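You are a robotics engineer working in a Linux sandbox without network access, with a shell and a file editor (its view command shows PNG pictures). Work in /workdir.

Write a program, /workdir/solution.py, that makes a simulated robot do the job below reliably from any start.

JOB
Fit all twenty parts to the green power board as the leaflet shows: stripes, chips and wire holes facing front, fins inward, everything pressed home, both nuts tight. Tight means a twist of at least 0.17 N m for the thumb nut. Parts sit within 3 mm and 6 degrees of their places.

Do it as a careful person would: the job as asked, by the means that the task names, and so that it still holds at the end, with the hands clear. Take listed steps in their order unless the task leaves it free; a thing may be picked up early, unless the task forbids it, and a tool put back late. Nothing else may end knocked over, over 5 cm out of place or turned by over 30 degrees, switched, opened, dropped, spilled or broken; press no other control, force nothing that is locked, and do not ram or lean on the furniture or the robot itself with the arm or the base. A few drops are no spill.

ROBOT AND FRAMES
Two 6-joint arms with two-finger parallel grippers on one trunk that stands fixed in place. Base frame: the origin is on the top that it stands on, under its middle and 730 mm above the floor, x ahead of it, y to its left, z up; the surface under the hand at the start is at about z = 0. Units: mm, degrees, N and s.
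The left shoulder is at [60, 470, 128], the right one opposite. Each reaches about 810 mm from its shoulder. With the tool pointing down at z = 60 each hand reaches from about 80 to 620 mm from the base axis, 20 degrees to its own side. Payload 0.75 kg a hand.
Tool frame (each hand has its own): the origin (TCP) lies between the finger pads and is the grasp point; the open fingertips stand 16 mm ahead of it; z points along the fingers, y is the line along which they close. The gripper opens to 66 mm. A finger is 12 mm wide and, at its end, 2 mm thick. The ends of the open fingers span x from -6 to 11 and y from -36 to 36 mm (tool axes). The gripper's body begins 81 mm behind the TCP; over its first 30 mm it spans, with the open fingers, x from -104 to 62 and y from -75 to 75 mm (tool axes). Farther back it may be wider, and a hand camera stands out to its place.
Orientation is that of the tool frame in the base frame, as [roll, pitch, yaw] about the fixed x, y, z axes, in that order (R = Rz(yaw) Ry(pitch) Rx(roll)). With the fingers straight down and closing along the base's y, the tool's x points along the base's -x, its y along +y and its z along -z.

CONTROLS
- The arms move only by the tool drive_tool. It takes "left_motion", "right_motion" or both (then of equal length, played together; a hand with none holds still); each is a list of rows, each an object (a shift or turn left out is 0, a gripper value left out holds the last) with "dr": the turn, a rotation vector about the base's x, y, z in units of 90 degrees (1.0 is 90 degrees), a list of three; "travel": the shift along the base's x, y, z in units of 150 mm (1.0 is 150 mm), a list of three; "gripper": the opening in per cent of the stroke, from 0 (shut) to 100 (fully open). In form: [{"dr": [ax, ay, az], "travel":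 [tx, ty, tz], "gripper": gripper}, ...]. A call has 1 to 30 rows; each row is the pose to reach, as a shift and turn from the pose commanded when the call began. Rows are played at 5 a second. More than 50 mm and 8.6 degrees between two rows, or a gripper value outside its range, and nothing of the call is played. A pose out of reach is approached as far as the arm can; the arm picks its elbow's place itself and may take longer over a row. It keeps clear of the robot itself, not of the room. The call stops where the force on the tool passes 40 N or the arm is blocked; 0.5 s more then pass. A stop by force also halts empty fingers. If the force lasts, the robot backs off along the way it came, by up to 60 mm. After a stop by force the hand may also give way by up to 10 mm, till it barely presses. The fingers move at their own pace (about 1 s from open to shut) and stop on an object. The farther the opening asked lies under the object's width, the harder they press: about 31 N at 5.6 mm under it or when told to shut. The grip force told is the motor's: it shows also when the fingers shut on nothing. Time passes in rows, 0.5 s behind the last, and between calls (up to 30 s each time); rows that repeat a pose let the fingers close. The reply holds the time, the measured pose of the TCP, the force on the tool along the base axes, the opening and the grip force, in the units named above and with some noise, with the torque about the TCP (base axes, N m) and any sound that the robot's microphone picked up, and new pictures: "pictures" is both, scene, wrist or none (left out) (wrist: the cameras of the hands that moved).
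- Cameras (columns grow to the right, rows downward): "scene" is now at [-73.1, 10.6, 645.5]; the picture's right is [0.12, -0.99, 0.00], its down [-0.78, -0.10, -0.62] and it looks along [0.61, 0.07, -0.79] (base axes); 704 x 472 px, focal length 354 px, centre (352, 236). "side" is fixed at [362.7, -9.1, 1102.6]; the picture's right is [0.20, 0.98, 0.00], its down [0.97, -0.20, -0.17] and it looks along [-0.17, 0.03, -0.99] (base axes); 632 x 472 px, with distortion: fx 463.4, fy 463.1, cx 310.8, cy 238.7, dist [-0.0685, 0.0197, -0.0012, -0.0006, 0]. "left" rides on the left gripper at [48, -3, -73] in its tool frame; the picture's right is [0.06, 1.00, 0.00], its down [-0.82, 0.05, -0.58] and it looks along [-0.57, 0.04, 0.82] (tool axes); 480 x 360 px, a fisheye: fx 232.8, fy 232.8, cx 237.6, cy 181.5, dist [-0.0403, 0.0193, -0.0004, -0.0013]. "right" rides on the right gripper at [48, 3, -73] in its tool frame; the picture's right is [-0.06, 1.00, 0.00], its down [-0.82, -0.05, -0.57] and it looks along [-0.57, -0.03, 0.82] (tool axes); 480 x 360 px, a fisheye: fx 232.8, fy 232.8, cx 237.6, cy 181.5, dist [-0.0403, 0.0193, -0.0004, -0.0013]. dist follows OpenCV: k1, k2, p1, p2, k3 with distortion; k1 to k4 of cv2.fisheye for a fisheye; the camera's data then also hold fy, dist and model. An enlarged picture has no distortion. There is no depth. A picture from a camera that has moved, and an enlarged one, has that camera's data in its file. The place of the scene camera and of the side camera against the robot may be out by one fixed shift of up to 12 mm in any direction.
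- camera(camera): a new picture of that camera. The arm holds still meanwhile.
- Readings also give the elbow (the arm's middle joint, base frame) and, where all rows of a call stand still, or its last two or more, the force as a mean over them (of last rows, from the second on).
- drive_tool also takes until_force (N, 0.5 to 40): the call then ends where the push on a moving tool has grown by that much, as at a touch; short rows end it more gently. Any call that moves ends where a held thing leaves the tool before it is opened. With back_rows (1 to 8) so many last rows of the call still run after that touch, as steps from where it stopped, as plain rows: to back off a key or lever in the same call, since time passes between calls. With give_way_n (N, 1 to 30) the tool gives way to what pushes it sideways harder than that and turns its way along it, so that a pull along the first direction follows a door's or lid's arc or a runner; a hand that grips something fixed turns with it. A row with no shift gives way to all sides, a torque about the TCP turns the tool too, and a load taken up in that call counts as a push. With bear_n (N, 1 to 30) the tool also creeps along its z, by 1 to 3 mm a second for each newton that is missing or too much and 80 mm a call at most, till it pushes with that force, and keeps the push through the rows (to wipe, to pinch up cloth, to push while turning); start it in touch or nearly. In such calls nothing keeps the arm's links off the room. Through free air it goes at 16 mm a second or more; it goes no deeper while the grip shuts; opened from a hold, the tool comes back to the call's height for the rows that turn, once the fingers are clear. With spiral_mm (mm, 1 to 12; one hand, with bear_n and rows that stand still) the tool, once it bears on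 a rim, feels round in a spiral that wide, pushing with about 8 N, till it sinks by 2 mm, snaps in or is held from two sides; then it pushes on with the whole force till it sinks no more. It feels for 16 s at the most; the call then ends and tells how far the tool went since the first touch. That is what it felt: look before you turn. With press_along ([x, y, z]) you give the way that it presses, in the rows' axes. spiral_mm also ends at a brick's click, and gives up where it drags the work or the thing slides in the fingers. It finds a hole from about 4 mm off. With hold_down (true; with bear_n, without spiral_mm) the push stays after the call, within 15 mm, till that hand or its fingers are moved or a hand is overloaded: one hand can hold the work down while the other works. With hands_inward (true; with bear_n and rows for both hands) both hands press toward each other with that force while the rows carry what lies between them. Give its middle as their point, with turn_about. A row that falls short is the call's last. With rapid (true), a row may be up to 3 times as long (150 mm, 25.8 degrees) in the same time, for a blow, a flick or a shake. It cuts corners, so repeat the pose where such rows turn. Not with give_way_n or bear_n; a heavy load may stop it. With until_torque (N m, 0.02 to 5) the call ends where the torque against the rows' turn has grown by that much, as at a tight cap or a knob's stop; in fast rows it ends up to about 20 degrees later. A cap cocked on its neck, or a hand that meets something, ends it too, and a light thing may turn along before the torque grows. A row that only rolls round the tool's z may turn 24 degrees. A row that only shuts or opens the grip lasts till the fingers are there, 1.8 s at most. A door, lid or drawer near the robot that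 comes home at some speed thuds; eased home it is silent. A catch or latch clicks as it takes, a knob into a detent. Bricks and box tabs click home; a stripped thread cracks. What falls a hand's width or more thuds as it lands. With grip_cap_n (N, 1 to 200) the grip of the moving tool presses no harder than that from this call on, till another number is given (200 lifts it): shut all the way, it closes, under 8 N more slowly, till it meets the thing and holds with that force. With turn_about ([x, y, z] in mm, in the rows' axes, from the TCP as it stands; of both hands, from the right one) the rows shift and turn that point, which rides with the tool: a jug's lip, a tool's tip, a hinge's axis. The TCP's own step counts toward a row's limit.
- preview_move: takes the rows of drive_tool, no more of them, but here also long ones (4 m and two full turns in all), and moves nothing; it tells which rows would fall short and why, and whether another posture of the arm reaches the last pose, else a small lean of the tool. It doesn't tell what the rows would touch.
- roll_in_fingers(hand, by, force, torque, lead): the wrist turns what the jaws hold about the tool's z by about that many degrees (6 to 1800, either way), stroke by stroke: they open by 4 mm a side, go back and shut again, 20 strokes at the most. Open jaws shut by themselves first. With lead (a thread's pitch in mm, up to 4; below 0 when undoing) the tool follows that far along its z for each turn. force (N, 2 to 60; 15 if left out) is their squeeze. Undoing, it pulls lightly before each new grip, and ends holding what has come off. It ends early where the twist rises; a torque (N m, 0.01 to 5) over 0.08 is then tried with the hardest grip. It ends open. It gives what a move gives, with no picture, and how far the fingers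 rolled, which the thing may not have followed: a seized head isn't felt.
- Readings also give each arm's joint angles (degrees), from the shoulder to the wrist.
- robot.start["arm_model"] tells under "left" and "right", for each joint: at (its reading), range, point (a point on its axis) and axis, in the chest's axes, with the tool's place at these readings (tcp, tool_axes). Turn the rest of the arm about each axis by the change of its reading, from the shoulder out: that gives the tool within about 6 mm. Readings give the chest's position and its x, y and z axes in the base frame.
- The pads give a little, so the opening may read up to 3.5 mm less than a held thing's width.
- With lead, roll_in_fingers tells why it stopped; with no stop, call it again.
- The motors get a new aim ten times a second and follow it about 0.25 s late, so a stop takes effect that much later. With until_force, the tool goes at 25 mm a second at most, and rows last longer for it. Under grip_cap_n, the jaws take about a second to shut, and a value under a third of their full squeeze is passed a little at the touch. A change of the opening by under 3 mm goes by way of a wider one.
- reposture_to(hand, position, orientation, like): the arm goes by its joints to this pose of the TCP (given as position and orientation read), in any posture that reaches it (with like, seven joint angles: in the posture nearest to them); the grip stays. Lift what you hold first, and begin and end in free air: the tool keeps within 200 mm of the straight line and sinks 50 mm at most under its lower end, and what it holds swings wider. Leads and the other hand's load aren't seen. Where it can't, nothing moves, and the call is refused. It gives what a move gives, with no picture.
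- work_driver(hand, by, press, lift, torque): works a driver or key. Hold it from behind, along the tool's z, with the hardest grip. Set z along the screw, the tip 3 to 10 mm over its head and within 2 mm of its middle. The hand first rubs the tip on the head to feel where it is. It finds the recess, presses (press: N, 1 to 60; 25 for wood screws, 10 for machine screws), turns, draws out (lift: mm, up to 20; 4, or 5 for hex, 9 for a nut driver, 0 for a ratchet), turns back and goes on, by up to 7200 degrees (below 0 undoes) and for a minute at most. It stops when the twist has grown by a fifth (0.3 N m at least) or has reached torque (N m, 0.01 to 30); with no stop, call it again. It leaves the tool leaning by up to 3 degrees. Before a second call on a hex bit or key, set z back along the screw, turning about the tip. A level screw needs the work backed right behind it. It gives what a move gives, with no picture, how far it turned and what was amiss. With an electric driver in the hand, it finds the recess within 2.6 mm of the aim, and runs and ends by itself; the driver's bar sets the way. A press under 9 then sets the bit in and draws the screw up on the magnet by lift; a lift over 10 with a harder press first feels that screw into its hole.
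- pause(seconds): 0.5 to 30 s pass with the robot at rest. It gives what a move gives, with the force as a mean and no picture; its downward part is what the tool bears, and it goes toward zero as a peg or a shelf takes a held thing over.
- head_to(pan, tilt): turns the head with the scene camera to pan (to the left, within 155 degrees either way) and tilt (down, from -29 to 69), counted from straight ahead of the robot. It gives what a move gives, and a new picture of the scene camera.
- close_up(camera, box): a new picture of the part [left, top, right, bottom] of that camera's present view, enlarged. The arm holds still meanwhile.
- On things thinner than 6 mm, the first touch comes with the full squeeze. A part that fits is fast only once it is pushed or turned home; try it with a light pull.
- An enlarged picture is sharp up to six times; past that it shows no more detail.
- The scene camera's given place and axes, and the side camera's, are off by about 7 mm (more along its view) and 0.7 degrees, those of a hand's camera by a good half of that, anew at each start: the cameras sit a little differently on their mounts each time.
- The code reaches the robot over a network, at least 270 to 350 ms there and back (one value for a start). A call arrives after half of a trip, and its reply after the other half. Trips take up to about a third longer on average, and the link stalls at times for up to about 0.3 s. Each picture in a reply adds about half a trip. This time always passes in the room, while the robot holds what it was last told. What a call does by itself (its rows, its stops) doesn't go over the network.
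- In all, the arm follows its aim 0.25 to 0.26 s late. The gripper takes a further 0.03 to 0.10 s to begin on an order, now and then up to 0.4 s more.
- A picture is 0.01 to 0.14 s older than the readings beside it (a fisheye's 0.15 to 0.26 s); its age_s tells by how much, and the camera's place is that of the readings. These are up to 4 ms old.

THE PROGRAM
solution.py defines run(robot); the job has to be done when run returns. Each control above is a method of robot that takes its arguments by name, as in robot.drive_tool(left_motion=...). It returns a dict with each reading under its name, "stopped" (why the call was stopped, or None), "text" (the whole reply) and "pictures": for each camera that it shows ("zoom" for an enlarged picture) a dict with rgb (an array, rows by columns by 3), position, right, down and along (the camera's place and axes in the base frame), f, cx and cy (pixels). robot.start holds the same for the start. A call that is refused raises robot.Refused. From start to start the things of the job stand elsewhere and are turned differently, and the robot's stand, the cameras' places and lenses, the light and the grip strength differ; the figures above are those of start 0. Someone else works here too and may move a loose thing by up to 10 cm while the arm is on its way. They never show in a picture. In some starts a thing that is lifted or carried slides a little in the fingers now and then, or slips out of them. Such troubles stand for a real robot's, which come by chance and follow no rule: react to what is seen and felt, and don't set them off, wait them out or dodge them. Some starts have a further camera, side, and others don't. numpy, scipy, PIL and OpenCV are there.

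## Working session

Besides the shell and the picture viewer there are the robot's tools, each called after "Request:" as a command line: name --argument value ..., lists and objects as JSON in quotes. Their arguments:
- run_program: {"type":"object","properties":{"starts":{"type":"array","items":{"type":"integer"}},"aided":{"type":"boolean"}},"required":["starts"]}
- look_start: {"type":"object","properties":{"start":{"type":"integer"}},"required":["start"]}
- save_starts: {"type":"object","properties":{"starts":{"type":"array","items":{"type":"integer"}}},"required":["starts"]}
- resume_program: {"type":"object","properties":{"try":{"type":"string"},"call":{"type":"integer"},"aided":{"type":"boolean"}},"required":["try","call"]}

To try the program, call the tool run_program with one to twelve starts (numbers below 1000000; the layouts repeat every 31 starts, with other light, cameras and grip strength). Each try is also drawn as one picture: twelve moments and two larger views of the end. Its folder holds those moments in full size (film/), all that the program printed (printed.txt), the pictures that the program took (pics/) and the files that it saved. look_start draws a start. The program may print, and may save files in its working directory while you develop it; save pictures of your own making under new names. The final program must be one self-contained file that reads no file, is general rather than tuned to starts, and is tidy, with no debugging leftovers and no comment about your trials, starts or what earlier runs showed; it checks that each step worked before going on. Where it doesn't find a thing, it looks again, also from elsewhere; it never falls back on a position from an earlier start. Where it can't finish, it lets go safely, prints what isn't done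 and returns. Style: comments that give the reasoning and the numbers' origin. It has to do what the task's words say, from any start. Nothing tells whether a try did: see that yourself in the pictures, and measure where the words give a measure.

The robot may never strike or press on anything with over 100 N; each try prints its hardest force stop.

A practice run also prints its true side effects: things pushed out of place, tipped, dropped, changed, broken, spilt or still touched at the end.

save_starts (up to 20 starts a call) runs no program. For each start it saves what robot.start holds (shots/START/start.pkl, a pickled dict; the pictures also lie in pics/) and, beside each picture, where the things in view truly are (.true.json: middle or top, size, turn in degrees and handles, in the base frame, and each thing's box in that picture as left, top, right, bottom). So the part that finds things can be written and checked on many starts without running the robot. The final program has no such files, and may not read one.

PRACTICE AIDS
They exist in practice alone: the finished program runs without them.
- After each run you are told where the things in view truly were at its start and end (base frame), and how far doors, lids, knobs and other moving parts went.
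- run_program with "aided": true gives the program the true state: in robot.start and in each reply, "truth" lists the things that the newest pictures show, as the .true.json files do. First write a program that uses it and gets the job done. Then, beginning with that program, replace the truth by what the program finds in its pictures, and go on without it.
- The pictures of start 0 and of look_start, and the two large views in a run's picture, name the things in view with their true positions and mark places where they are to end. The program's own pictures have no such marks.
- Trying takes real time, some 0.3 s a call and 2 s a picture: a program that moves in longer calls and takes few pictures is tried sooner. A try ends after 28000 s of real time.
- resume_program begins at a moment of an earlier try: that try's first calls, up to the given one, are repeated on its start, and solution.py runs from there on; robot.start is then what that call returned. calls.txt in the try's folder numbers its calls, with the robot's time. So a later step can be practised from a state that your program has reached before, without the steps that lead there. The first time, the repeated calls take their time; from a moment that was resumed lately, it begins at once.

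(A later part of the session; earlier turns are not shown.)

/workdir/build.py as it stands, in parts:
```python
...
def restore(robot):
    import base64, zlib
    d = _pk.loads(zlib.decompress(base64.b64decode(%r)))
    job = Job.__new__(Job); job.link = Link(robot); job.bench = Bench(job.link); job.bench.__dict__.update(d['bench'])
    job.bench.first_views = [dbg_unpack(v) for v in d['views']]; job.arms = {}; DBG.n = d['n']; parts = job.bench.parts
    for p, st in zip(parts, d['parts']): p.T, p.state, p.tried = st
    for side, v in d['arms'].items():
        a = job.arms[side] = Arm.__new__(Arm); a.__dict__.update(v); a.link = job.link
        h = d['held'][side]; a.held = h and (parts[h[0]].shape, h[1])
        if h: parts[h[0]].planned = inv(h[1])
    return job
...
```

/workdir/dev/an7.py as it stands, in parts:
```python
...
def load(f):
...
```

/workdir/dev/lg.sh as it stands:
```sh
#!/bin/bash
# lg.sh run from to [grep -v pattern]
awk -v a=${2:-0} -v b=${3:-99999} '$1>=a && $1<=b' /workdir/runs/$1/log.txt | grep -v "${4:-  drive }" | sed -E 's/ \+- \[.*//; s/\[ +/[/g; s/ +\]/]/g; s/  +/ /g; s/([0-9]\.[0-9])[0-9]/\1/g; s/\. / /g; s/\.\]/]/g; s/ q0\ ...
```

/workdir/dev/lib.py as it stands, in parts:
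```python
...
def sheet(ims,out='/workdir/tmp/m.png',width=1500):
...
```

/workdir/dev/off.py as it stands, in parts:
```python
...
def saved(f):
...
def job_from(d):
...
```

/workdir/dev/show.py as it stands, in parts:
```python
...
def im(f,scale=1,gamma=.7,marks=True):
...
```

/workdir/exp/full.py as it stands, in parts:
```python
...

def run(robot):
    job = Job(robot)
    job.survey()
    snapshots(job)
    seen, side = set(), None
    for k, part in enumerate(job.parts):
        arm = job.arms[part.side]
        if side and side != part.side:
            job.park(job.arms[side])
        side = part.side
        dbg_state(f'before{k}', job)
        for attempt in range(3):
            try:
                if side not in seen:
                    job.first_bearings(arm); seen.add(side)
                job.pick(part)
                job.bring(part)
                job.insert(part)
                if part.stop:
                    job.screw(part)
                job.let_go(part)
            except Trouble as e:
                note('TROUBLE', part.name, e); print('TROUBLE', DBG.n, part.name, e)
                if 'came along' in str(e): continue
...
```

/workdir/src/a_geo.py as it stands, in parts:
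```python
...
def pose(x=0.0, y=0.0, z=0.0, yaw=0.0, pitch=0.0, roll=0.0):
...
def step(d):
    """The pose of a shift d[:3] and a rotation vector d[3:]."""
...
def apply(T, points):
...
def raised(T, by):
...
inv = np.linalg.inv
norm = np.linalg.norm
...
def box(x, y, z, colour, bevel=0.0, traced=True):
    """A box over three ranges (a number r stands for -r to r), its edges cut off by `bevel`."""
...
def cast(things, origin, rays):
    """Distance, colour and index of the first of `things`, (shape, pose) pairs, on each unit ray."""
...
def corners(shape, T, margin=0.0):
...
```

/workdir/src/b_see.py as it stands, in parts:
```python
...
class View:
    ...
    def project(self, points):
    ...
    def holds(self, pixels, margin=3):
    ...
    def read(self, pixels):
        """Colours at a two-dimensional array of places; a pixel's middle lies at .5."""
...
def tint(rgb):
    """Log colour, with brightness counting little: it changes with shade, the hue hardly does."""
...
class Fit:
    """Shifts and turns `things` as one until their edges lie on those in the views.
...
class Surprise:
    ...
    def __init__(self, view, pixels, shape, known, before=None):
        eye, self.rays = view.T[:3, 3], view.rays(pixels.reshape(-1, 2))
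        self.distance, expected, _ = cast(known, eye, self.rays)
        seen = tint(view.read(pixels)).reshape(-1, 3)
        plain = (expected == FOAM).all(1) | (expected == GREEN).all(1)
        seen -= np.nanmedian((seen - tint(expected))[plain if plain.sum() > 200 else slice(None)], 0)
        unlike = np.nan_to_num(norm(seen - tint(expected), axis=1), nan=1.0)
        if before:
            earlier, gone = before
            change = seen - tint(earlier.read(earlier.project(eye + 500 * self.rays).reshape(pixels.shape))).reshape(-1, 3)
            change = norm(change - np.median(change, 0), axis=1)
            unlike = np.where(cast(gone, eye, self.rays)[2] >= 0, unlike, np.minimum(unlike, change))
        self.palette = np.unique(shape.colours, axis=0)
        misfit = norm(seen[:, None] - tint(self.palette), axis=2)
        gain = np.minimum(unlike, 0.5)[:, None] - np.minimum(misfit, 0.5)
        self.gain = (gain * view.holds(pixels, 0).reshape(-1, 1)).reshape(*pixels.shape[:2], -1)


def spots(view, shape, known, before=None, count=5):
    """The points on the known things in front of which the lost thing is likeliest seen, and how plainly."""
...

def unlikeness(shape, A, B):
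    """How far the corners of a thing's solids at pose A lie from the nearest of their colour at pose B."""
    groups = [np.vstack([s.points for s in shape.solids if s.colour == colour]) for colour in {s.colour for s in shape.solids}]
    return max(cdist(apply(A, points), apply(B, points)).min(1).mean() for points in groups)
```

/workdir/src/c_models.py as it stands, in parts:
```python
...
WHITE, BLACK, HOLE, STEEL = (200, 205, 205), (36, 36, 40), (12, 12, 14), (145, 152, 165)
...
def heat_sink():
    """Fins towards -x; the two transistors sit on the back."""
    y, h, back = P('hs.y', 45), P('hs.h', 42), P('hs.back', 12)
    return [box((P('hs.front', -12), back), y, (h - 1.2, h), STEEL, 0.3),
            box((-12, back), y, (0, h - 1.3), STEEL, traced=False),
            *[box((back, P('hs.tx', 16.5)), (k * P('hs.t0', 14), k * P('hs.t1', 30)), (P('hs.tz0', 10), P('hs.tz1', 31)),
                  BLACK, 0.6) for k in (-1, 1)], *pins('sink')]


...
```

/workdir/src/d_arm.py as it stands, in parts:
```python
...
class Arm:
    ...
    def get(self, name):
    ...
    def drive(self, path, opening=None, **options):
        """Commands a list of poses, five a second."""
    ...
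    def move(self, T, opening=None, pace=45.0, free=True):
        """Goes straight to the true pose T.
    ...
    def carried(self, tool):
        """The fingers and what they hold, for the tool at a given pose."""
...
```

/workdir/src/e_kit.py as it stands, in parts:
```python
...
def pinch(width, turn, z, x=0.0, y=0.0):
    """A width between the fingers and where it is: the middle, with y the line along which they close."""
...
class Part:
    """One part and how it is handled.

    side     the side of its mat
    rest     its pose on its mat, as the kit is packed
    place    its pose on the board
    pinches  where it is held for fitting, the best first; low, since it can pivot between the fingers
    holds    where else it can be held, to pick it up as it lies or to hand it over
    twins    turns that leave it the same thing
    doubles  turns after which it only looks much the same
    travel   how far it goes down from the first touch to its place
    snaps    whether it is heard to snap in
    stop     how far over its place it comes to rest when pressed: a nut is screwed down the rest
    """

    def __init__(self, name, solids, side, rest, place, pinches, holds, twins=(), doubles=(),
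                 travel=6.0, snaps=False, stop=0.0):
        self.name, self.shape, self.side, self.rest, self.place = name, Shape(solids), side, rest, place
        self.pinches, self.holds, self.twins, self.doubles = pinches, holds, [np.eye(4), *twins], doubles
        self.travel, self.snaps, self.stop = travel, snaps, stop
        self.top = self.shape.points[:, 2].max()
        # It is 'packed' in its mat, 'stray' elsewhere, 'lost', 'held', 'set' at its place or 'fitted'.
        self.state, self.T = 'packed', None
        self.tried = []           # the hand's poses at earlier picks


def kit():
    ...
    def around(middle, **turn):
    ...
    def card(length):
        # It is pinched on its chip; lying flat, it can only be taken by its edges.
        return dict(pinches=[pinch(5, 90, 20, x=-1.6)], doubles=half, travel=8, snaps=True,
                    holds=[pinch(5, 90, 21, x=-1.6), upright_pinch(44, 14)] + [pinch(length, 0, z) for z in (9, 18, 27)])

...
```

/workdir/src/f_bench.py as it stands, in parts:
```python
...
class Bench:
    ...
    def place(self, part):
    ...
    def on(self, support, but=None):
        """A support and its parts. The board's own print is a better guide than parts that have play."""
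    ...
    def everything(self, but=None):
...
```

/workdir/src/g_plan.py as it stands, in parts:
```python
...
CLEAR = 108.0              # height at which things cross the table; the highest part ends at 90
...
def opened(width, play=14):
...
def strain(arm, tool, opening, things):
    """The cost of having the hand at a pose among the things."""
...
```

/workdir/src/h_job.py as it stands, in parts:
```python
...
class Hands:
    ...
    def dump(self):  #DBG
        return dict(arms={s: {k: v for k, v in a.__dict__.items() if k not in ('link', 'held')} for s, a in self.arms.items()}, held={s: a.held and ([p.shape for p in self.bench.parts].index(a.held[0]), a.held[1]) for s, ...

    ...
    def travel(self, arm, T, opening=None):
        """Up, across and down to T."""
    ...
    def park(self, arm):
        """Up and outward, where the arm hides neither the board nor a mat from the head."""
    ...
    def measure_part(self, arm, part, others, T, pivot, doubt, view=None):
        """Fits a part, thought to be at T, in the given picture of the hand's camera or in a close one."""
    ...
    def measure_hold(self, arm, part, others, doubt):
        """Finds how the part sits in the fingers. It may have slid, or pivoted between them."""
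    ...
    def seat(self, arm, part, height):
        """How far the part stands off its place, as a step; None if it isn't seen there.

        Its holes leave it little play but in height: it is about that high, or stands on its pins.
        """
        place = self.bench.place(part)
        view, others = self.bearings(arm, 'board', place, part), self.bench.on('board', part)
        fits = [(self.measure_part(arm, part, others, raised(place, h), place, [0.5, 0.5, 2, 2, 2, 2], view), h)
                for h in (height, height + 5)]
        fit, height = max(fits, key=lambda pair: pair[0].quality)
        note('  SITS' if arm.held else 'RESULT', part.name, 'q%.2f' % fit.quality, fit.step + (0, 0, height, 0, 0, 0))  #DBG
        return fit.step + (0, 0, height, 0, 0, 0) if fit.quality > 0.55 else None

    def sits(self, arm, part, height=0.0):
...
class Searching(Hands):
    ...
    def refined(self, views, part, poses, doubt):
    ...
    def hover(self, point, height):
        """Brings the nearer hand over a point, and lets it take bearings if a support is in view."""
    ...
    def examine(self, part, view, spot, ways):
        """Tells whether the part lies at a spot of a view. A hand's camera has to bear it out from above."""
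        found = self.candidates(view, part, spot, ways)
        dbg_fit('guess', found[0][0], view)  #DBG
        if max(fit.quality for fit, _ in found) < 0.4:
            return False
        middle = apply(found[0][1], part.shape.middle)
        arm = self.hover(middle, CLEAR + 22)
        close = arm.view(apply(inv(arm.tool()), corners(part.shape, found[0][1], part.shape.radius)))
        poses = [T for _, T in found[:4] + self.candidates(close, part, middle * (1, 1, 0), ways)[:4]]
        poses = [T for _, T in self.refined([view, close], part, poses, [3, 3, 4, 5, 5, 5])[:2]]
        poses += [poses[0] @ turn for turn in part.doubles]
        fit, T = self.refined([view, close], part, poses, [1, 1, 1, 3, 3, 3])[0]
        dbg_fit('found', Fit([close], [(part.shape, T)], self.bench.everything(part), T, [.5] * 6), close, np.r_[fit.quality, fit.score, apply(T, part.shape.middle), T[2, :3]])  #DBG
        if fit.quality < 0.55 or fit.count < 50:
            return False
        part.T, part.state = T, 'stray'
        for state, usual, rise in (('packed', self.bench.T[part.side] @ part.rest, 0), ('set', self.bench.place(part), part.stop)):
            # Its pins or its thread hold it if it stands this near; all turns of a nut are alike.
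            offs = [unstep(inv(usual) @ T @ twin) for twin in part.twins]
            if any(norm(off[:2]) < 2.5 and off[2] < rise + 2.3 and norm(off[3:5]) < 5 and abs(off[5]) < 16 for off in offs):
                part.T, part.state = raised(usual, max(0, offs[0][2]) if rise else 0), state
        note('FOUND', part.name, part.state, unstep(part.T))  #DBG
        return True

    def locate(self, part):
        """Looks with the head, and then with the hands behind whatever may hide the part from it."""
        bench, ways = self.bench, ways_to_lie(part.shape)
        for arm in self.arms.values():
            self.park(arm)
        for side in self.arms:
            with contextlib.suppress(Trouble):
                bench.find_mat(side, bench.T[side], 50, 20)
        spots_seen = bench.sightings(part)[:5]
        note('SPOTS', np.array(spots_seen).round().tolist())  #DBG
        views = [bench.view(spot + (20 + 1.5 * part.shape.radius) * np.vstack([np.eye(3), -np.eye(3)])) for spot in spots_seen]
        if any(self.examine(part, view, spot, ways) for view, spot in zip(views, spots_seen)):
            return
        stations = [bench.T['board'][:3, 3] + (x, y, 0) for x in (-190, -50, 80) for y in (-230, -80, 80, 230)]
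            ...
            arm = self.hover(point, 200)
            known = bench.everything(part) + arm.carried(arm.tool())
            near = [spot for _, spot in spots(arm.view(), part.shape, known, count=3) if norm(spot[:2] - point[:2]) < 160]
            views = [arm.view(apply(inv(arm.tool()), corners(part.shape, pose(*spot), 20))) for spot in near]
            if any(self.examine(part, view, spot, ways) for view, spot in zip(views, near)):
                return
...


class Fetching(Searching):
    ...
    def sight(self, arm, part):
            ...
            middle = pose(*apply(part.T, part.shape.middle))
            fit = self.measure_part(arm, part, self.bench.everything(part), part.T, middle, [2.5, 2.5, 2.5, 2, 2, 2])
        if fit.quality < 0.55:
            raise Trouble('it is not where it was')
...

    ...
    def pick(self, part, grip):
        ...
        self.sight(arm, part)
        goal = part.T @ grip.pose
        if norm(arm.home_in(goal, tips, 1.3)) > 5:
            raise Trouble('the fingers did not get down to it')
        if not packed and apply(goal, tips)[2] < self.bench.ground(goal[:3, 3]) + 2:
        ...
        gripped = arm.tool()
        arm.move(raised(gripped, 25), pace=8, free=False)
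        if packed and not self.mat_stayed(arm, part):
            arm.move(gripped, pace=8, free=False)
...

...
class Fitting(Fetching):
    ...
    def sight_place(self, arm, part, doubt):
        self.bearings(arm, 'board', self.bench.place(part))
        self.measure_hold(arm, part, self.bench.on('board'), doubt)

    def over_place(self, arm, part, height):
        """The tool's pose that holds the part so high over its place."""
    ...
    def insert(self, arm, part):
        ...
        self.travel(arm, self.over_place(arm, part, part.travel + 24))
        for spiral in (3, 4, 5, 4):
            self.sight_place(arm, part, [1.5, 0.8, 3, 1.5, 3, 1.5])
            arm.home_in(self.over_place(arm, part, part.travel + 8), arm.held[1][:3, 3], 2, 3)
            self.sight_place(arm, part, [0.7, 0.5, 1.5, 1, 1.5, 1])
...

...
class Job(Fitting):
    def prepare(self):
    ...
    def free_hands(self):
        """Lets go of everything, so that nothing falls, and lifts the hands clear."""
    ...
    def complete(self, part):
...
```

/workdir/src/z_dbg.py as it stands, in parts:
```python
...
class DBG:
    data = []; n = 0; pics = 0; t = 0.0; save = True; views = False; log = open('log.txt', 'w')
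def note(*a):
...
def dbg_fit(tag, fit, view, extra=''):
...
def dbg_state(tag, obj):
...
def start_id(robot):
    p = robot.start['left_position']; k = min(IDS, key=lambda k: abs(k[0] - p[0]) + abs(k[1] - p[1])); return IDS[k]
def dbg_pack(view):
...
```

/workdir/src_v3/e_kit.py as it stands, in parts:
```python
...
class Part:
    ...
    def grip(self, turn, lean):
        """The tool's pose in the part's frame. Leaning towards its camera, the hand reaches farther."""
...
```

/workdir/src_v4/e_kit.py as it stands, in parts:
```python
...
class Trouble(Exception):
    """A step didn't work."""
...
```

View /workdir/tmp/m.png

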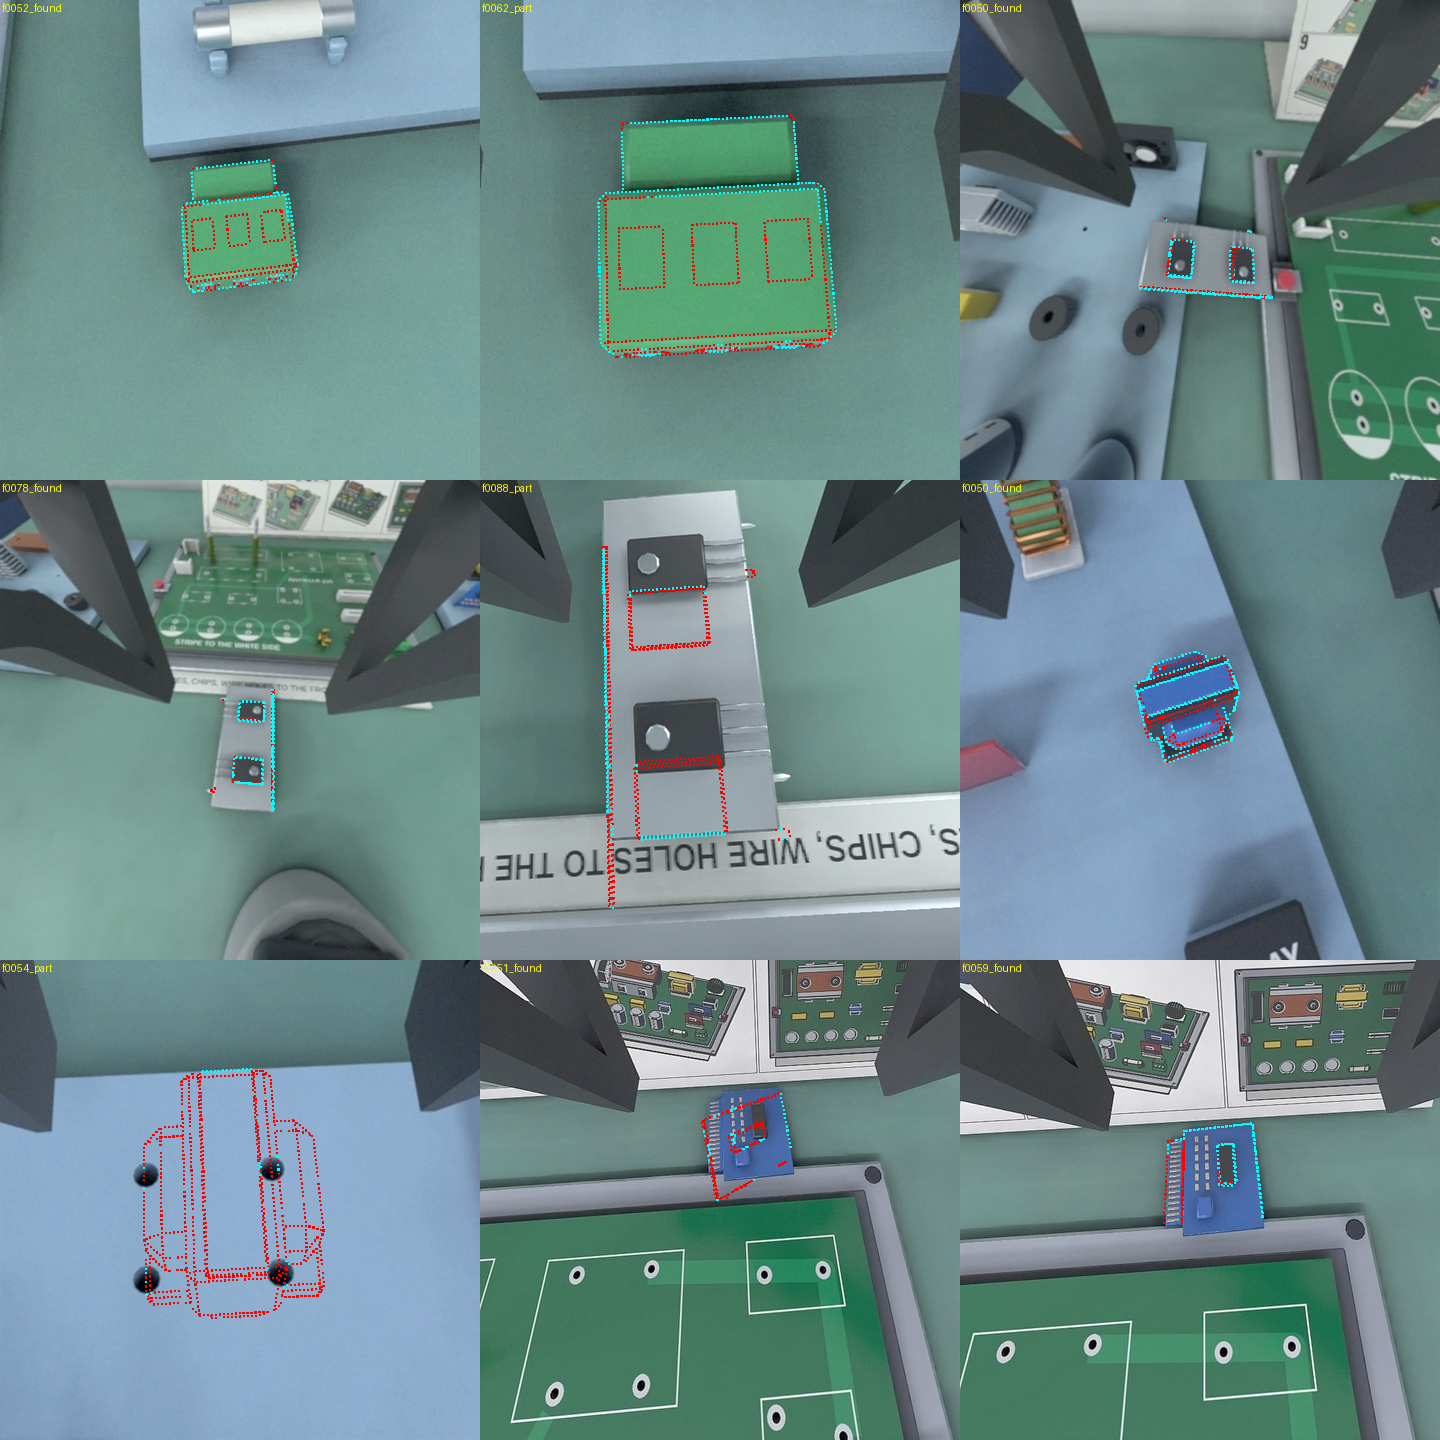

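```bash
cd /workdir && grep -E "DROPPED|SPOTS|FOUND|GRIP|TROUBLE|fit guess|fit found|SPIRAL|RETRY|shut|heard" runs/034_start34/log.txt | sed -E 's/ \+- \[.*//; s/\[ +/[/g; s/  +/ /g' | cut -c1-190 | head -22; cd dev; python - <<'E'
from show import *
from lib import sheet
import glob
fs=sorted(glob.glob('/workdir/runs/034_start34/f*_guess.pkl'))[:2]+sorted(glob.glob('/workdir/runs/034_start34/f*_found.pkl'))[:2]
sheet([im(f,.9) for f in fs],width=1500)
E
```

```text
23 14s GRIP striped capacitor 2 [('left', 0.4, 30, [0, 0, 12, 0, 0, -90])]
34 44s shut [1.23 1.04 0.49 -0.31 0.03 -0.07] width 30 28.5
39 53s drive l 4 [283.5, 191.7, 140.5] F [-4.2, 6.0, -2.0] o 65.5 0.0 heard=thud
39 53s DROPPED striped capacitor 2
47 57s SPOTS [[235.0, 394.0, 14.0], [261.0, 313.0, 14.0], [223.0, 341.0, 42.0], [255.0, 291.0, 0.0]]
51 57s fit guess q0.91 139 [0.29 2.05 0.79 1.52 -7.03 6.84] 
54 69s fit found q0.93 90 [-0.02 0.25 -0.09 0.05 0.03 0.3 ] [0.89 121.83 227. 368.13 28.05 0.19 -0.98 -0. ]
54 69s FOUND striped capacitor 2 stray [234.33 350.29 28.08 -86.48 -25.61 9. ]
55 69s GRIP striped capacitor 2 [('left', 1.4, 30, [0, 2, 11, 67, 88, -52]), ('right', 12.1, 30, [0, 0, 12, 6, -21, 30])]
70 118s shut [-0.26 0.2 0.59 -0.06 0.06 -0.18] width 30 28.5
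84 138s shut [1.08 -0.58 -0.95 0.07 0.16 0.12] width 30 28.6
104 169s drive r 9 [283.9, 97.9, 53.2] F [4.8, 9.5, 15.5] o 28.5 32.8 heard=snap
```

View /workdir/tmp/m.png

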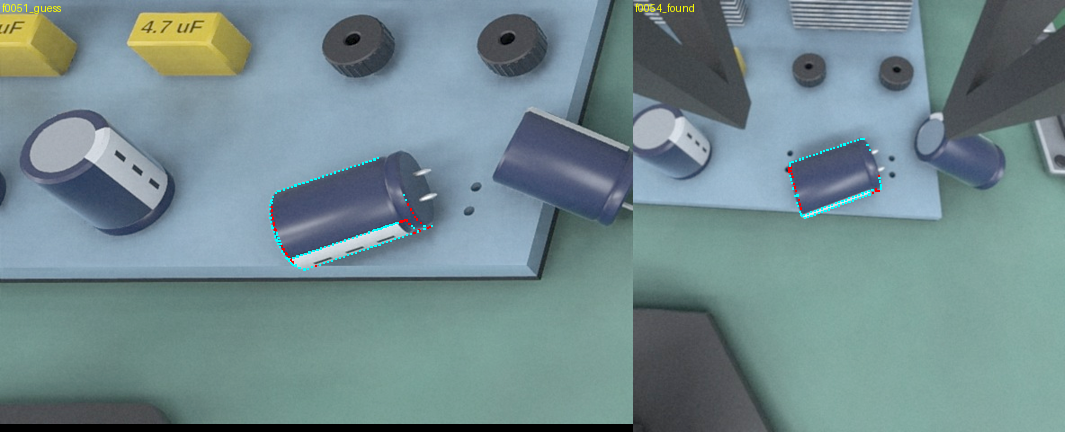

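```bash
cd /workdir && grep -l "came along" runs/02[5-8]*/log.txt; f=$(grep -l "came along" runs/028*/log.txt | head -1); r=$(basename $(dirname $f)); n=$(grep -m1 "came along" $f | cut -d' ' -f1); W=170 dev/lg.sh $r $((n-14)) $((n+22)) xxxx
```

```text
runs/028_start32/log.txt
730 1110s drive r 1 [309.3, -22.6, 69.2] F [2.3, 2.9, 1.0] o 13.0 0.0 
731 1111s drive r 5 [309.2, -23.0, 96.8] F [-0.5, -0.1, -4.0] o 13.0 0.0 
731 1111s moved [-0.2 0.0 -1.8 0.1 0.2 -0.0] sag [-0.1 1.2 0.2 0.1 0.0 -0.1] 
732 1111s fit bearings q.8 414 [0.2 -0.0 0.1 0 0.0 0.0] [0.2 -0.0 0.1 0 0.0 0.0]
732 1111s fit part q.9 119 [0.3 0.0 0.0 0.7 -1.3 0.0] 
732 1111s RESULT red card q.9 [0.3 0.0 0.0 0.7 -1.3 0.0]
732 1111s GRIP blue card (90, 0, 14.8, 64)
733 1114s drive r 3 [308.4, -23.0, 131.8] F [0.4, -0.4, -5.2] o 13.0 0.0 
733 1114s moved [0.3 0.9 -2.4 0.1 0.1 -0.2] sag [-0.1 1.3 0.3 0.2 -0.0 -0.1] 
734 1116s drive r 7 [364.9, -173.6, 130.2] F [6.8, 7.7, 0.6] o 19.0 0.1 
734 1116s moved [0.5 -0.4 -0.2 0.1 -0.2 -0.0] sag [0.0 0.9 0.1 -0.0 0.2 0.0] far
735 1117s drive r 3 [365.3, -174.0, 92.9] F [0.7, 0.9, 3.2] o 19.0 0.0 
735 1117s moved [0.2 -0.4 0.0 0.3 -0.1 -0.0] sag [-0.0 1.1 -0.0 0.0 0.3 -0.0] 
736 1117s fit bearings q.9 273 [-1.2 -1.5 0.0 0 -0.1 -0.0] [-1.2 -1.5 0.0 0 -0.1 -0.0]
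736 1117s fit part q.8 138 [0.0 -0.3 -0.0 -0 -0.1 -0.8] 
737 1120s drive r 5 [363.6, -176.8, 62.6] F [1.7, 0.0, 2.6] o 19.0 0.1 
737 1120s moved [-0.2 0.2 0.9 0.1 -0.0 0.2] sag [-0.0 1.0 -0.0 0.1 0.5 -0.2] 
738 1120s fit bearings q.9 246 [0.1 -0.1 -0.1 -0.3 0.1 0.3] [0.1 -0.1 -0.1 -0.3 0.1 0.3]
738 1120s fit part q.9 129 [-0.0 0.0 -0.0 -0.0 0.0 0.4] 
739 1122s drive r 3 [363.7, -176.8, 52.4] F [2.0, 0.1, 2.4] o 19.0 0.1 
739 1122s moved [-0.2 0.5 -0.1 -0.0 -0.4 -0.1] sag [-0.1 0.9 0.1 0.3 0.2 -0.3] 
740 1123s drive r 1 [363.7, -176.9, 51.9] F [1.0, 1.0, 7.5] o 4.1 33.0 
740 1123s shut [0.2 0 0.5 0 -0.1 0] width 5 4.1
741 1125s drive r 6 [362.4, -178.5, 70.0] F [-0.1, 0.7, -8.0] o 4.1 33.0 
741 1125s moved [-1.6 1.3 -6.8 0.6 0.6 0.1] sag [-0.1 0.9 0.1 0.3 0.2 -0.3] 
742 1125s fit stayed q.0 110 [-0.6 -0.7 0.3 -0.1 0.1 0.0] 
743 1127s drive r 4 [364.2, -176.8, 58.6] F [-1.9, -2.6, 20.4] o 4.1 33.2 
743 1127s moved [-0.0 -0.6 6.7 -0.0 0.1 -0.0] sag [-0.1 0.9 0.1 0.3 0.2 -0.3] 
744 1128s drive r 1 [363.2, -177.0, 51.1] F [-0.3, 0.0, 3.0] o 19.0 0.0 
744 1128s TROUBLE blue card its mat came along
744 1128s GRIP blue card (90, 0, 14.8, 64)
745 1131s drive r 6 [362.5, -175.7, 131.7] F [0.4, -0.1, -4.1] o 19.0 0.1 
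745 1131s moved [0.7 -0.0 -2.4 0.0 0.1 -0.4] sag [-0.1 1.0 0.1 0.3 0.1 -0.1] 
746 1132s drive r 2 [362.8, -175.9, 131.3] F [-5.0, -4.6, -0.6] o 19.0 0.0 
746 1132s moved [0.2 0.6 1.1 -0.1 -0.1 0.2] sag [-0.0 0.9 0.2 0.3 0.1 -0.2] 
747 1134s drive r 4 [364.3, -176.4, 93.3] F [1.1, 1.4, 3.4] o 19.0 0.0 
747 1134s moved [-0.2 -0.5 0.6 -0.2 0.0 -0.0] sag [-0.0 0.9 0.2 0.2 0.1 -0.1] 
748 1134s fit bearings q.7 218 [0.9 4.3 -1.9 0.8 -4.6 -6.1] [-6.7 2.6 -1.9 1.0 -4.6 -0.1]
748 1134s fit part q.5 86 [-0.0 -0.7 -0 0 0.0 0.4] 
748 1134s TROUBLE blue card not where it stood
750 1136s drive r 4 [364.3, -175.7, 130.1] F [0.3, -1.0, -3.9] o 19.0 0.1 
750 1136s moved [0.0 0.3 -1.6 0.2 0.0 0.1] sag [-0.0 0.9 0.3 0.2 0.0 -0.1] 
751 1138s drive l 2 [335.4, 492.2, 279.8] F [5.1, 0.3, 3.8] o 40.0 0.0 
751 1138s moved [-0.1 0.2 0.8 -0.0 0.0 -0.1] sag [-0.0 0.7 0.4 -0.0 0.0 -0.1] 
752 1142s drive r 18 [344.3, -492.6, 270.1] F [-0.3, 0.8, -3.3] o 40.0 0.0 
752 1142s moved [2.4 1.4 -5.6 0.5 1.3 0.1] sag [-0.0 0.6 0.1 -0.0 0.1 0.0] far
756 1145s drive l 2 [336.1, 492.0, 279.5] F [2.4, 0.8, 3.6] o 40.0 0.0 
756 1145s moved [0.5 -0.0 0.4 -0.1 -0.3 0] sag [-0.0 0.7 0.4 -0.0 -0.1 -0.1] 
757 1146s drive r 2 [341.6, -492.7, 275.9] F [5.7, 0.7, 4.4] o 40.0 0.1 
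757 1146s moved [-0.3 1.2 0.3 0.2 -0.1 0.1] sag [0.0 0.5 0.2 0.0 0.0 0.0] 
```

```bash
cd /workdir && cp -r src src_v5 && python - <<'E'
import re
def sub(f,a,b,c=1):
    s=open(f).read(); assert s.count(a)>=1,(f,a); open(f,'w').write(s.replace(a,b,c))
sub('src/b_see.py',"""        seen -= np.nanmedian((seen - tint(expected))[plain if plain.sum() > 200 else slice(None)], 0)
""","""        gauge = plain if plain.sum() > 200 else np.isfinite(self.distance)
        if gauge.any():
            seen -= np.median((seen - tint(expected))[gauge], 0)
""")
sub('src/b_see.py',"""def unlikeness(""",'''def likeliest(views, shape, poses, others):
    """Of poses at which a thing has much the same outline, the index of the one whose colours fit best.

    The first is kept unless another explains clearly more, by the worth of a few square millimetres.
    """
    misfits = np.zeros(len(poses))
    for view in views:
        eye, pixels = view.T[:3, 3], view.project(corners(shape, poses[0]))
        grid = np.stack(np.meshgrid(*np.linspace(pixels.min(0), pixels.max(0), 90).T), -1)
        rays, seen = view.rays(grid.reshape(-1, 2)), tint(view.read(grid)).reshape(-1, 3)
        drawn = np.array([tint(cast([(shape, T), *others], eye, rays)[1]) for T in poses])
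        telling = (np.ptp(drawn, axis=0).max(1) > 0.1) & view.holds(grid).ravel()
        area = np.prod(np.ptp(pixels, axis=0) / 90 * norm(poses[0][:3, 3] - eye) / view.f)
        misfits += area * np.minimum(norm(seen - drawn, axis=2), 0.8)[:, telling].sum(1)
    note('  likeliest', misfits)  #DBG
    return int(np.argmin(misfits)) if misfits.min() < 0.85 * misfits[0] - 1.5 else 0


def unlikeness(''')
sub('src/c_models.py',"""            box((-12, back), y, (0, h - 1.3), STEEL, traced=False),
""","""            box((back - 3, back), y, (0, h - 1.2), STEEL), box((-12, back - 0.5), y - 0.5, (0, h - 1.3), STEEL, traced=False),
""")
sub('src/e_kit.py',"""    stop     how far""","""    binds    whether it tends to bind in its mat
    stop     how far""")
sub('src/e_kit.py',"travel=6.0, snaps=False, stop=0.0):","travel=6.0, snaps=False, binds=False, stop=0.0):")
sub('src/e_kit.py',"self.travel, self.snaps, self.stop = travel, snaps, stop","self.travel, self.snaps, self.binds, self.stop = travel, snaps, binds, stop")
sub('src/e_kit.py',"doubles=half, travel=8, snaps=True,\n                    holds=[pinch(5","doubles=half, travel=8, snaps=True, binds=True,\n                    holds=[pinch(5")
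sub('src/e_kit.py',"""        self.tried = []           # the hand's poses at earlier picks
""","""        self.tried = []           # the hand's poses at earlier picks
        self.strayed = False      # once it has, it may be taken for one of its doubles
""")
sub('src/h_job.py',"""        poses = [T for _, T in self.refined([view, close], part, poses, [3, 3, 4, 5, 5, 5])[:2]]
        poses += [poses[0] @ turn for turn in part.doubles]
        fit, T = self.refined([view, close], part, poses, [1, 1, 1, 3, 3, 3])[0]
""","""        _, T = self.refined([view, close], part, poses, [3, 3, 4, 5, 5, 5])[0]
        poses = [T, *(T @ turn for turn in part.doubles)]
        T = poses[likeliest([view, close], part.shape, poses, self.bench.everything(part))]
        fit, T = self.refined([view, close], part, [T], [1, 1, 1, 4, 4, 4])[0]
""")
sub('src/h_job.py',"""        note('FOUND', part.name""","""        part.strayed |= part.state == 'stray'
        note('FOUND', part.name""")
sub('src/h_job.py',"""            near = [spot for _, spot in spots(arm.view(), part.shape, known, count=3) if norm(spot[:2] - point[:2]) < 160]
""","""            near = [spot for _, spot in spots(arm.view(), part.shape, known, count=3)
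                    if norm(spot[:2] - point[:2]) < 160 and spot[2] < CLEAR]
""")
sub('src/h_job.py',"""            fit = self.measure_part(arm, part, self.bench.everything(part), part.T, middle, [2.5, 2.5, 2.5, 2, 2, 2])
""","""            for doubt in (2.5, 9):            # away from the supports, the hand is less sure of where it is
                fit = self.measure_part(arm, part, self.bench.everything(part), part.T, middle, [doubt] * 3 + [2] * 3)
                if fit.quality > 0.65:
                    break
""")
sub('src/h_job.py',"""        arm.move(raised(gripped, 25), pace=8, free=False)
""","""        if packed and part.binds and not DBG.norock:
            # A long slot grips what is drawn a little askew; rocking lets the mat fall free each time it passes square.
            arm.drive([raised(arm.command, 1.2 * k) @ pose(yaw=2.5 * np.sin(k * np.pi / 3)) for k in range(1, 19)])
        arm.move(raised(gripped, 25), pace=8, free=False)
""")
sub('src/h_job.py',"""        goal = part.T @ grip.pose
""","""        goal = part.T @ grip.pose
        goal = goal @ pose(yaw=DBG.askew)  #DBG
""")
sub('src/z_dbg.py',"views = False;","views = False; norock = False; askew = 0;")
sub('src/h_job.py',"""        self.measure_hold(arm, part, self.bench.on('board'), doubt)

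""","""        return self.measure_hold(arm, part, self.bench.on('board'), doubt)

    def turn_round(self, arm, part, double):
        \"\"\"Takes it that the held part is this double of what it seemed, and offers it to its place that way.\"\"\"
        arm.held = (part.shape, arm.held[1] @ double)
        note('  TURNED ROUND')  #DBG
        if strain(arm, self.over_place(arm, part, 0), opened(arm.get('opening'), 8), self.bench.on('board')) == np.inf:
            raise Trouble('it is held the wrong way round')
        self.travel(arm, self.over_place(arm, part, part.travel + 24))

""")
sub('src/h_job.py',"""        for spiral in (3, 4, 5, 4):
            self.sight_place(arm, part, [1.5, 0.8, 3, 1.5, 3, 1.5])
""","""        if part.strayed and part.doubles:
            view, tool = self.sight_place(arm, part, [1.5, 0.8, 3, 1.5, 3, 1.5]), arm.tool()
            poses = [tool @ arm.held[1] @ turn for turn in (np.eye(4), *part.doubles)]
            if best := likeliest([view], part.shape, poses, self.bench.on('board') + arm.carried(tool)[:1]):
                self.turn_round(arm, part, part.doubles[best - 1])
        for count, spiral in enumerate((3, 4, 5, 4)):
            # What tells the two ways round apart may be hidden, as the relay's pins are.
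            if count == 2 and part.strayed and len(part.doubles) == 1:
                self.turn_round(arm, part, part.doubles[0])
            self.sight_place(arm, part, [1.5, 0.8, 3, 1.5, 3, 1.5])
""")
E
grep -n "doubles" src/e_kit.py; ls runs/028_start3[12]/*head* | head
```

```text
29:    doubles  turns after which it only looks much the same
36:    def __init__(self, name, solids, side, rest, place, pinches, holds, twins=(), doubles=(),
39:        self.pinches, self.holds, self.twins, self.doubles = pinches, holds, [np.eye(4), *twins], doubles
45:        self.strayed = False      # once it has, it may be taken for one of its doubles
57:    sink = dict(pinches=[pinch(24, 90, 24)], doubles=[around(21, roll=180)],
61:    cap = dict(pinches=[pinch(30, turn, z) for z in (12, 30) for turn in (90, 60, 120, 30, 150, 0)], doubles=turns,
66:        return dict(pinches=[pinch(5, 90, 20, x=-1.6)], doubles=half, travel=8, snaps=True, binds=True,
73:             [pinch(30, 0, z) for z in (7, 11, 15)] + [pinch(20, 90, 11, y=y) for y in (-8, 0, 8)], doubles=half),
81:             [pinch(24, 0, z) for z in (5, 10)] + [pinch(14, 90, 8, y=y) for y in (-6, 0, 6)], doubles=half, travel=8, snaps=True),
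runs/028_start31/f0020_head.pkl
runs/028_start31/f0021_head.pkl
runs/028_start31/f0022_head.pkl
runs/028_start31/f0365_head.pkl
runs/028_start31/f0366_head.pkl
runs/028_start31/f0367_head.pkl
runs/028_start31/f0702_head.pkl
runs/028_start31/f0703_head.pkl
runs/028_start31/f0704_head.pkl
runs/028_start31/f0763_head.pkl
```

```bash
cd /workdir && python - <<'E'
s=open('src/e_kit.py').read()
s=s.replace("doubles=[around(21, roll=180)],","doubles=[around(21, **{turn: 180}) for turn in ('roll', 'pitch', 'yaw')],")
open('src/e_kit.py','w').write(s)
E
cd dev && cat > insp.py <<'E'
from off import *
import sys,time
for r in sys.argv[1:]:
    f=sorted(glob.glob(f'/workdir/runs/{r}/s*_head.state'))[-1]; d=pickle.load(open(f,'rb')); job=job_from(d); b=job.bench
    v=saved(sorted(glob.glob(f'/workdir/runs/{r}/f*_head.pkl'))[-2]); out=[]; t=time.time()
    for p in b.parts:
        if p.state=='fitted': p.T=b.place(p)
    for k,p in enumerate(b.parts):
        T=b.place(p); fit=Fit([v],[(p.shape,T)],b.on('board',p),T,[.7,.7,1,2,2,2])
        out.append('%s%d:%d/%d/%.1f'%('' if p.state=='fitted' else '*',k,100*fit.quality,fit.count,norm(fit.step[:3])))
    print(r[-2:],' '.join(out),'%.0fs'%(time.time()-t))
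E
python insp.py $(cd ../runs; ls -d 028_*)
```

```text
31 0:97/44/0.2 1:82/143/0.6 2:96/56/0.7 3:100/59/0.4 4:100/68/0.2 5:92/54/0.2 6:82/184/0.5 7:96/292/0.5 8:90/62/0.4 9:78/85/0.3 *10:89/174/1.8 11:91/98/0.5 12:100/48/0.2 13:97/48/0.2 14:86/123/0.8 15:88/124/0.9 16:88/126/0.5 *17:19/106/0.6 18:94/134/0.5 19:96/157/0.8 1s
32 0:98/65/0.4 1:73/147/0.2 2:96/55/0.3 3:96/59/0.3 4:100/67/0.2 5:94/53/0.5 6:79/202/0.7 7:98/251/0.7 8:88/51/0.5 9:95/93/1.1 10:74/139/0.3 11:100/84/0.5 12:100/48/0.2 13:93/48/0.2 14:86/121/0.6 15:83/121/0.4 16:90/122/0.6 17:85/127/0.7 18:96/127/0.5 *19:37/112/2.0 1s
33 *0:31/58/0.9 1:73/139/0.3 2:91/59/0.4 3:98/61/0.3 4:100/65/0.2 5:94/50/0.3 6:78/173/0.1 7:96/237/0.6 8:87/58/0.6 9:96/92/0.2 10:79/124/1.0 11:100/87/1.1 12:95/45/0.3 13:97/47/0.3 14:90/111/1.0 15:90/114/1.0 16:88/116/1.3 17:93/115/0.9 18:92/125/0.6 19:84/147/0.6 1s
34 0:91/48/0.2 1:78/151/0.3 2:96/53/0.5 3:93/61/0.2 4:100/65/0.3 5:96/52/0.8 6:78/191/1.4 7:93/257/0.8 8:81/59/0.6 9:91/94/0.5 10:81/135/0.6 11:95/98/0.8 *12:9/51/0.2 13:96/50/0.3 14:88/125/1.0 15:88/118/0.5 16:82/122/1.1 17:91/125/1.3 18:96/129/0.5 19:96/151/0.6 1s
35 0:92/56/1.1 1:79/134/0.3 2:92/56/0.4 3:100/63/0.5 4:100/66/0.3 5:95/49/0.7 6:83/189/1.0 7:95/236/0.5 8:94/55/0.5 9:97/89/0.2 10:95/127/1.2 11:97/96/1.2 *12:33/48/1.0 13:95/48/0.2 14:92/117/1.2 15:85/114/0.6 16:84/115/0.9 17:90/119/0.7 18:96/124/0.5 19:98/142/0.4 1s
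36 0:98/51/0.8 1:75/147/0.3 2:96/52/0.5 3:96/58/0.3 4:100/69/0.3 5:97/49/0.5 *6:11/211/1.5 *7:27/261/1.4 8:94/56/0.5 9:95/95/0.2 10:87/141/1.0 11:96/86/0.6 12:98/51/0.2 13:92/50/0.3 14:85/123/1.1 15:87/123/0.8 16:85/123/1.0 17:89/124/1.0 18:95/128/0.5 19:97/161/0.8 1s
37 0:71/56/0.7 1:77/137/1.0 2:87/58/0.8 3:100/60/0.3 4:100/66/0.4 5:93/49/0.6 6:83/173/0.4 7:97/239/0.6 8:91/59/0.8 9:95/95/0.4 10:79/151/1.5 11:100/97/1.2 12:97/44/0.1 13:95/47/0.2 14:89/112/1.0 15:81/114/1.0 16:84/115/1.2 17:88/118/0.7 18:95/124/0.6 19:93/141/0.4 1s
38 0:80/56/1.3 1:75/140/0.3 2:90/62/0.7 3:95/63/0.4 4:100/62/0.4 5:95/48/0.7 6:81/157/0.4 7:96/237/0.5 8:96/59/0.5 9:98/87/0.4 10:83/162/1.0 11:100/96/1.1 12:100/49/0.1 13:100/52/0.1 14:86/110/0.9 15:86/113/1.2 16:83/119/1.2 17:88/122/0.6 18:93/125/0.4 19:93/148/0.5 1s
39 0:88/45/0.2 1:77/147/0.5 2:98/53/0.3 3:98/62/0.2 4:100/68/0.4 5:94/51/0.6 6:81/192/0.7 7:96/252/0.6 8:86/60/0.8 9:97/88/0.5 10:80/137/0.1 11:95/98/0.6 *12:15/46/1.8 13:100/45/0.2 14:87/121/0.9 15:86/122/0.9 16:84/125/0.7 17:87/123/0.8 18:98/135/0.8 19:97/157/0.6 1s
40 0:93/45/0.7 1:80/141/0.5 2:98/53/0.4 3:96/61/0.6 4:100/70/0.2 5:100/49/0.6 6:82/182/0.7 7:96/254/0.8 8:94/59/0.5 9:95/95/0.2 10:80/148/0.6 11:100/97/1.1 12:100/48/0.2 13:100/49/0.3 14:85/120/0.8 15:89/120/0.9 16:81/124/0.8 17:88/123/0.8 18:100/135/0.6 19:98/156/0.5 1s
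41 *0:31/64/0.1 *1:38/149/0.4 *2:18/60/0.3 *3:35/64/1.3 *4:23/65/0.3 *5:13/52/1.1 *6:11/170/1.6 *7:28/259/0.4 *8:27/58/0.4 *9:2/108/1.1 *10:23/182/0.7 *11:27/111/2.0 *12:6/48/0.0 *13:8/50/0.3 *14:15/102/1.9 *15:20/106/1.1 *16:25/99/1.8 *17:21/104/1.0 *18:57/129/0.3 *19:26/115/0.8 1s
42 0:90/51/0.9 1:74/133/0.5 2:90/55/0.7 3:95/60/0.6 4:100/66/0.1 5:100/46/0.5 6:86/184/0.6 7:94/235/0.9 8:77/59/0.7 9:96/94/0.1 10:80/142/0.6 11:96/92/0.6 12:100/46/0.1 13:100/47/0.2 14:93/112/0.9 15:89/112/0.8 16:93/112/0.5 17:87/116/0.8 18:94/126/0.5 19:89/147/1.1 1s
```

```bash
cd /workdir && python - <<'E'
def sub(f,a,b,c=1):
    s=open(f).read(); assert s.count(a)>=1,(f,a); open(f,'w').write(s.replace(a,b,c))
sub('src/h_job.py',"""        fits = [(self.measure_part(arm, part, others, raised(place, h), place, [0.5, 0.5, 2, 2, 2, 2], view), h)
""","""        if norm(view.T[:3, 3] - place[:3, 3]) > 170:
            view = arm.view(apply(inv(arm.tool()), corners(part.shape, place, 10)))
        fits = [(self.measure_part(arm, part, others, raised(place, h), place, [0.5, 0.5, 2, 2, 2, 2], view), h)
""")
s=open('src/h_job.py').read()
s+='''
    def inspect(self):
        """Looks over the board for parts that have left their places. What the head doubts, a hand looks at."""
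        bench = self.bench
        for arm in self.arms.values():
            self.park(arm)
        view = bench.view(corners(bench.shapes['board'], bench.T['board'], 10))
        for part in bench.parts:
            if part.state == 'fitted':
                fit = Fit([view], [(part.shape, part.T)], bench.on('board', part), part.T, [0.7, 0.7, 1, 2, 2, 2])
                if fit.quality < 0.62 or norm(fit.step[:3]) > 2.5:
                    dbg_fit('inspect', fit, view); note('DOUBTED', part.name)  #DBG
                    if not self.sits(self.hover(part.T[:3, 3], CLEAR + 22), part):
                        part.state = 'lost'

    def undone(self):
        return [part for part in self.bench.parts if part.state != 'fitted']

    def assemble(self):
        """Fits the parts in their order. One that has fallen may have knocked others out."""
        for _ in range(30):
            if not self.undone():
                return
            part = self.undone()[0]
            dbg_state('before%d' % self.bench.parts.index(part), self)  #DBG
            self.complete(part)
            if part.strayed or not self.undone():
                self.inspect()
'''
open('src/h_job.py','w').write(s)
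open('exp/full.py','w').write('''def run(robot):
    job = Job(robot)
    try:
        job.prepare()
        DBG.views = True  #DBG
        job.assemble()
    except Trouble as trouble:
        print('Stopped:', trouble)
    for _ in range(3):
        with contextlib.suppress(Trouble):
            job.free_hands()
            break
    dbg_fit('end', Fit([], [], [], np.eye(4), [1] * 6), job.bench.view(corners(job.bench.shapes['board'], job.bench.T['board'], 10)))  #DBG
    if job.undone():
        print('Not fitted:', ', '.join(part.name for part in job.undone()))
''')
E
ls shots | tr '\n' ' '; sed -n 1,3p runs/034_start33/calls.txt | cut -c1-200
```

```text
0 1 10 11 2 3 4 5 6 7 8 9 1 1.0 s reposture_to
2 3.2 s drive_tool
3 4.2 s drive_tool
```

Request:
save_starts --starts '[31,32,33,34,35,36,37,38,39,40,41,42]'

```text
shots/31: start.pkl, pics/000_scene.true.json, pics/000_right.true.json, pics/000_left.true.json, pics/000_side.true.json
shots/32: start.pkl, pics/000_scene.true.json, pics/000_right.true.json, pics/000_left.true.json, pics/000_side.true.json
shots/33: start.pkl, pics/000_scene.true.json, pics/000_right.true.json, pics/000_left.true.json, pics/000_side.true.json
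shots/34: start.pkl, pics/000_scene.true.json, pics/000_right.true.json, pics/000_left.true.json, pics/000_side.true.json
shots/35: start.pkl, pics/000_scene.true.json, pics/000_right.true.json, pics/000_left.true.json, pics/000_side.true.json
shots/36: start.pkl, pics/000_scene.true.json, pics/000_right.true.json, pics/000_left.true.json, pics/000_side.true.json
shots/37: start.pkl, pics/000_scene.true.json, pics/000_right.true.json, pics/000_left.true.json, pics/000_side.true.json
shots/38: start.pkl, pics/000_scene.true.json, pics/000_right.true.json, pics/000_left.true.json, pics/000_side.true.json
shots/39: start.pkl, pics/000_scene.true.json, pics/000_right.true.json, pics/000_left.true.json, pics/000_side.true.json
shots/40: start.pkl, pics/000_scene.true.json, pics/000_right.true.json, pics/000_left.true.json, pics/000_side.true.json
shots/41: start.pkl, pics/000_scene.true.json, pics/000_right.true.json, pics/000_left.true.json, pics/000_side.true.json
shots/42: start.pkl, pics/000_scene.true.json, pics/000_right.true.json, pics/000_left.true.json, pics/000_side.true.json
```

```bash
cd /workdir && sed -i 's/parts=\[(p.T, p.state, p.tried) for p/parts=[(p.T, p.state, p.tried, p.strayed) for p/' src/h_job.py && sed -i 's/p.T, p.state, p.tried = st/p.T, p.state, p.tried, p.strayed = (*st, False)[:4]/' build.py && python - <<'E'
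import pickle
ids={}
for s in range(31,43):
    d=pickle.load(open(f'/workdir/shots/{s}/start.pkl','rb')); ids[tuple(int(round(v)) for v in d['left_position'][:2])]=s
print(ids)
t=open('/workdir/src/z_dbg.py').read()
import re
t=re.sub(r"IDS = \{.*\}\n","IDS = %r\n"%ids,t)
open('/workdir/src/z_dbg.py','w').write(t)
E
python build.py exp/full.py && python -m pyflakes solution.py 2>/dev/null | head
```

```text
{(399, 444): 31, (313, 389): 32, (325, 367): 33, (274, 316): 34, (361, 424): 35, (340, 323): 36, (313, 278): 37, (283, 309): 38, (307, 285): 39, (401, 393): 40, (248, 387): 41, (392, 448): 42}
```

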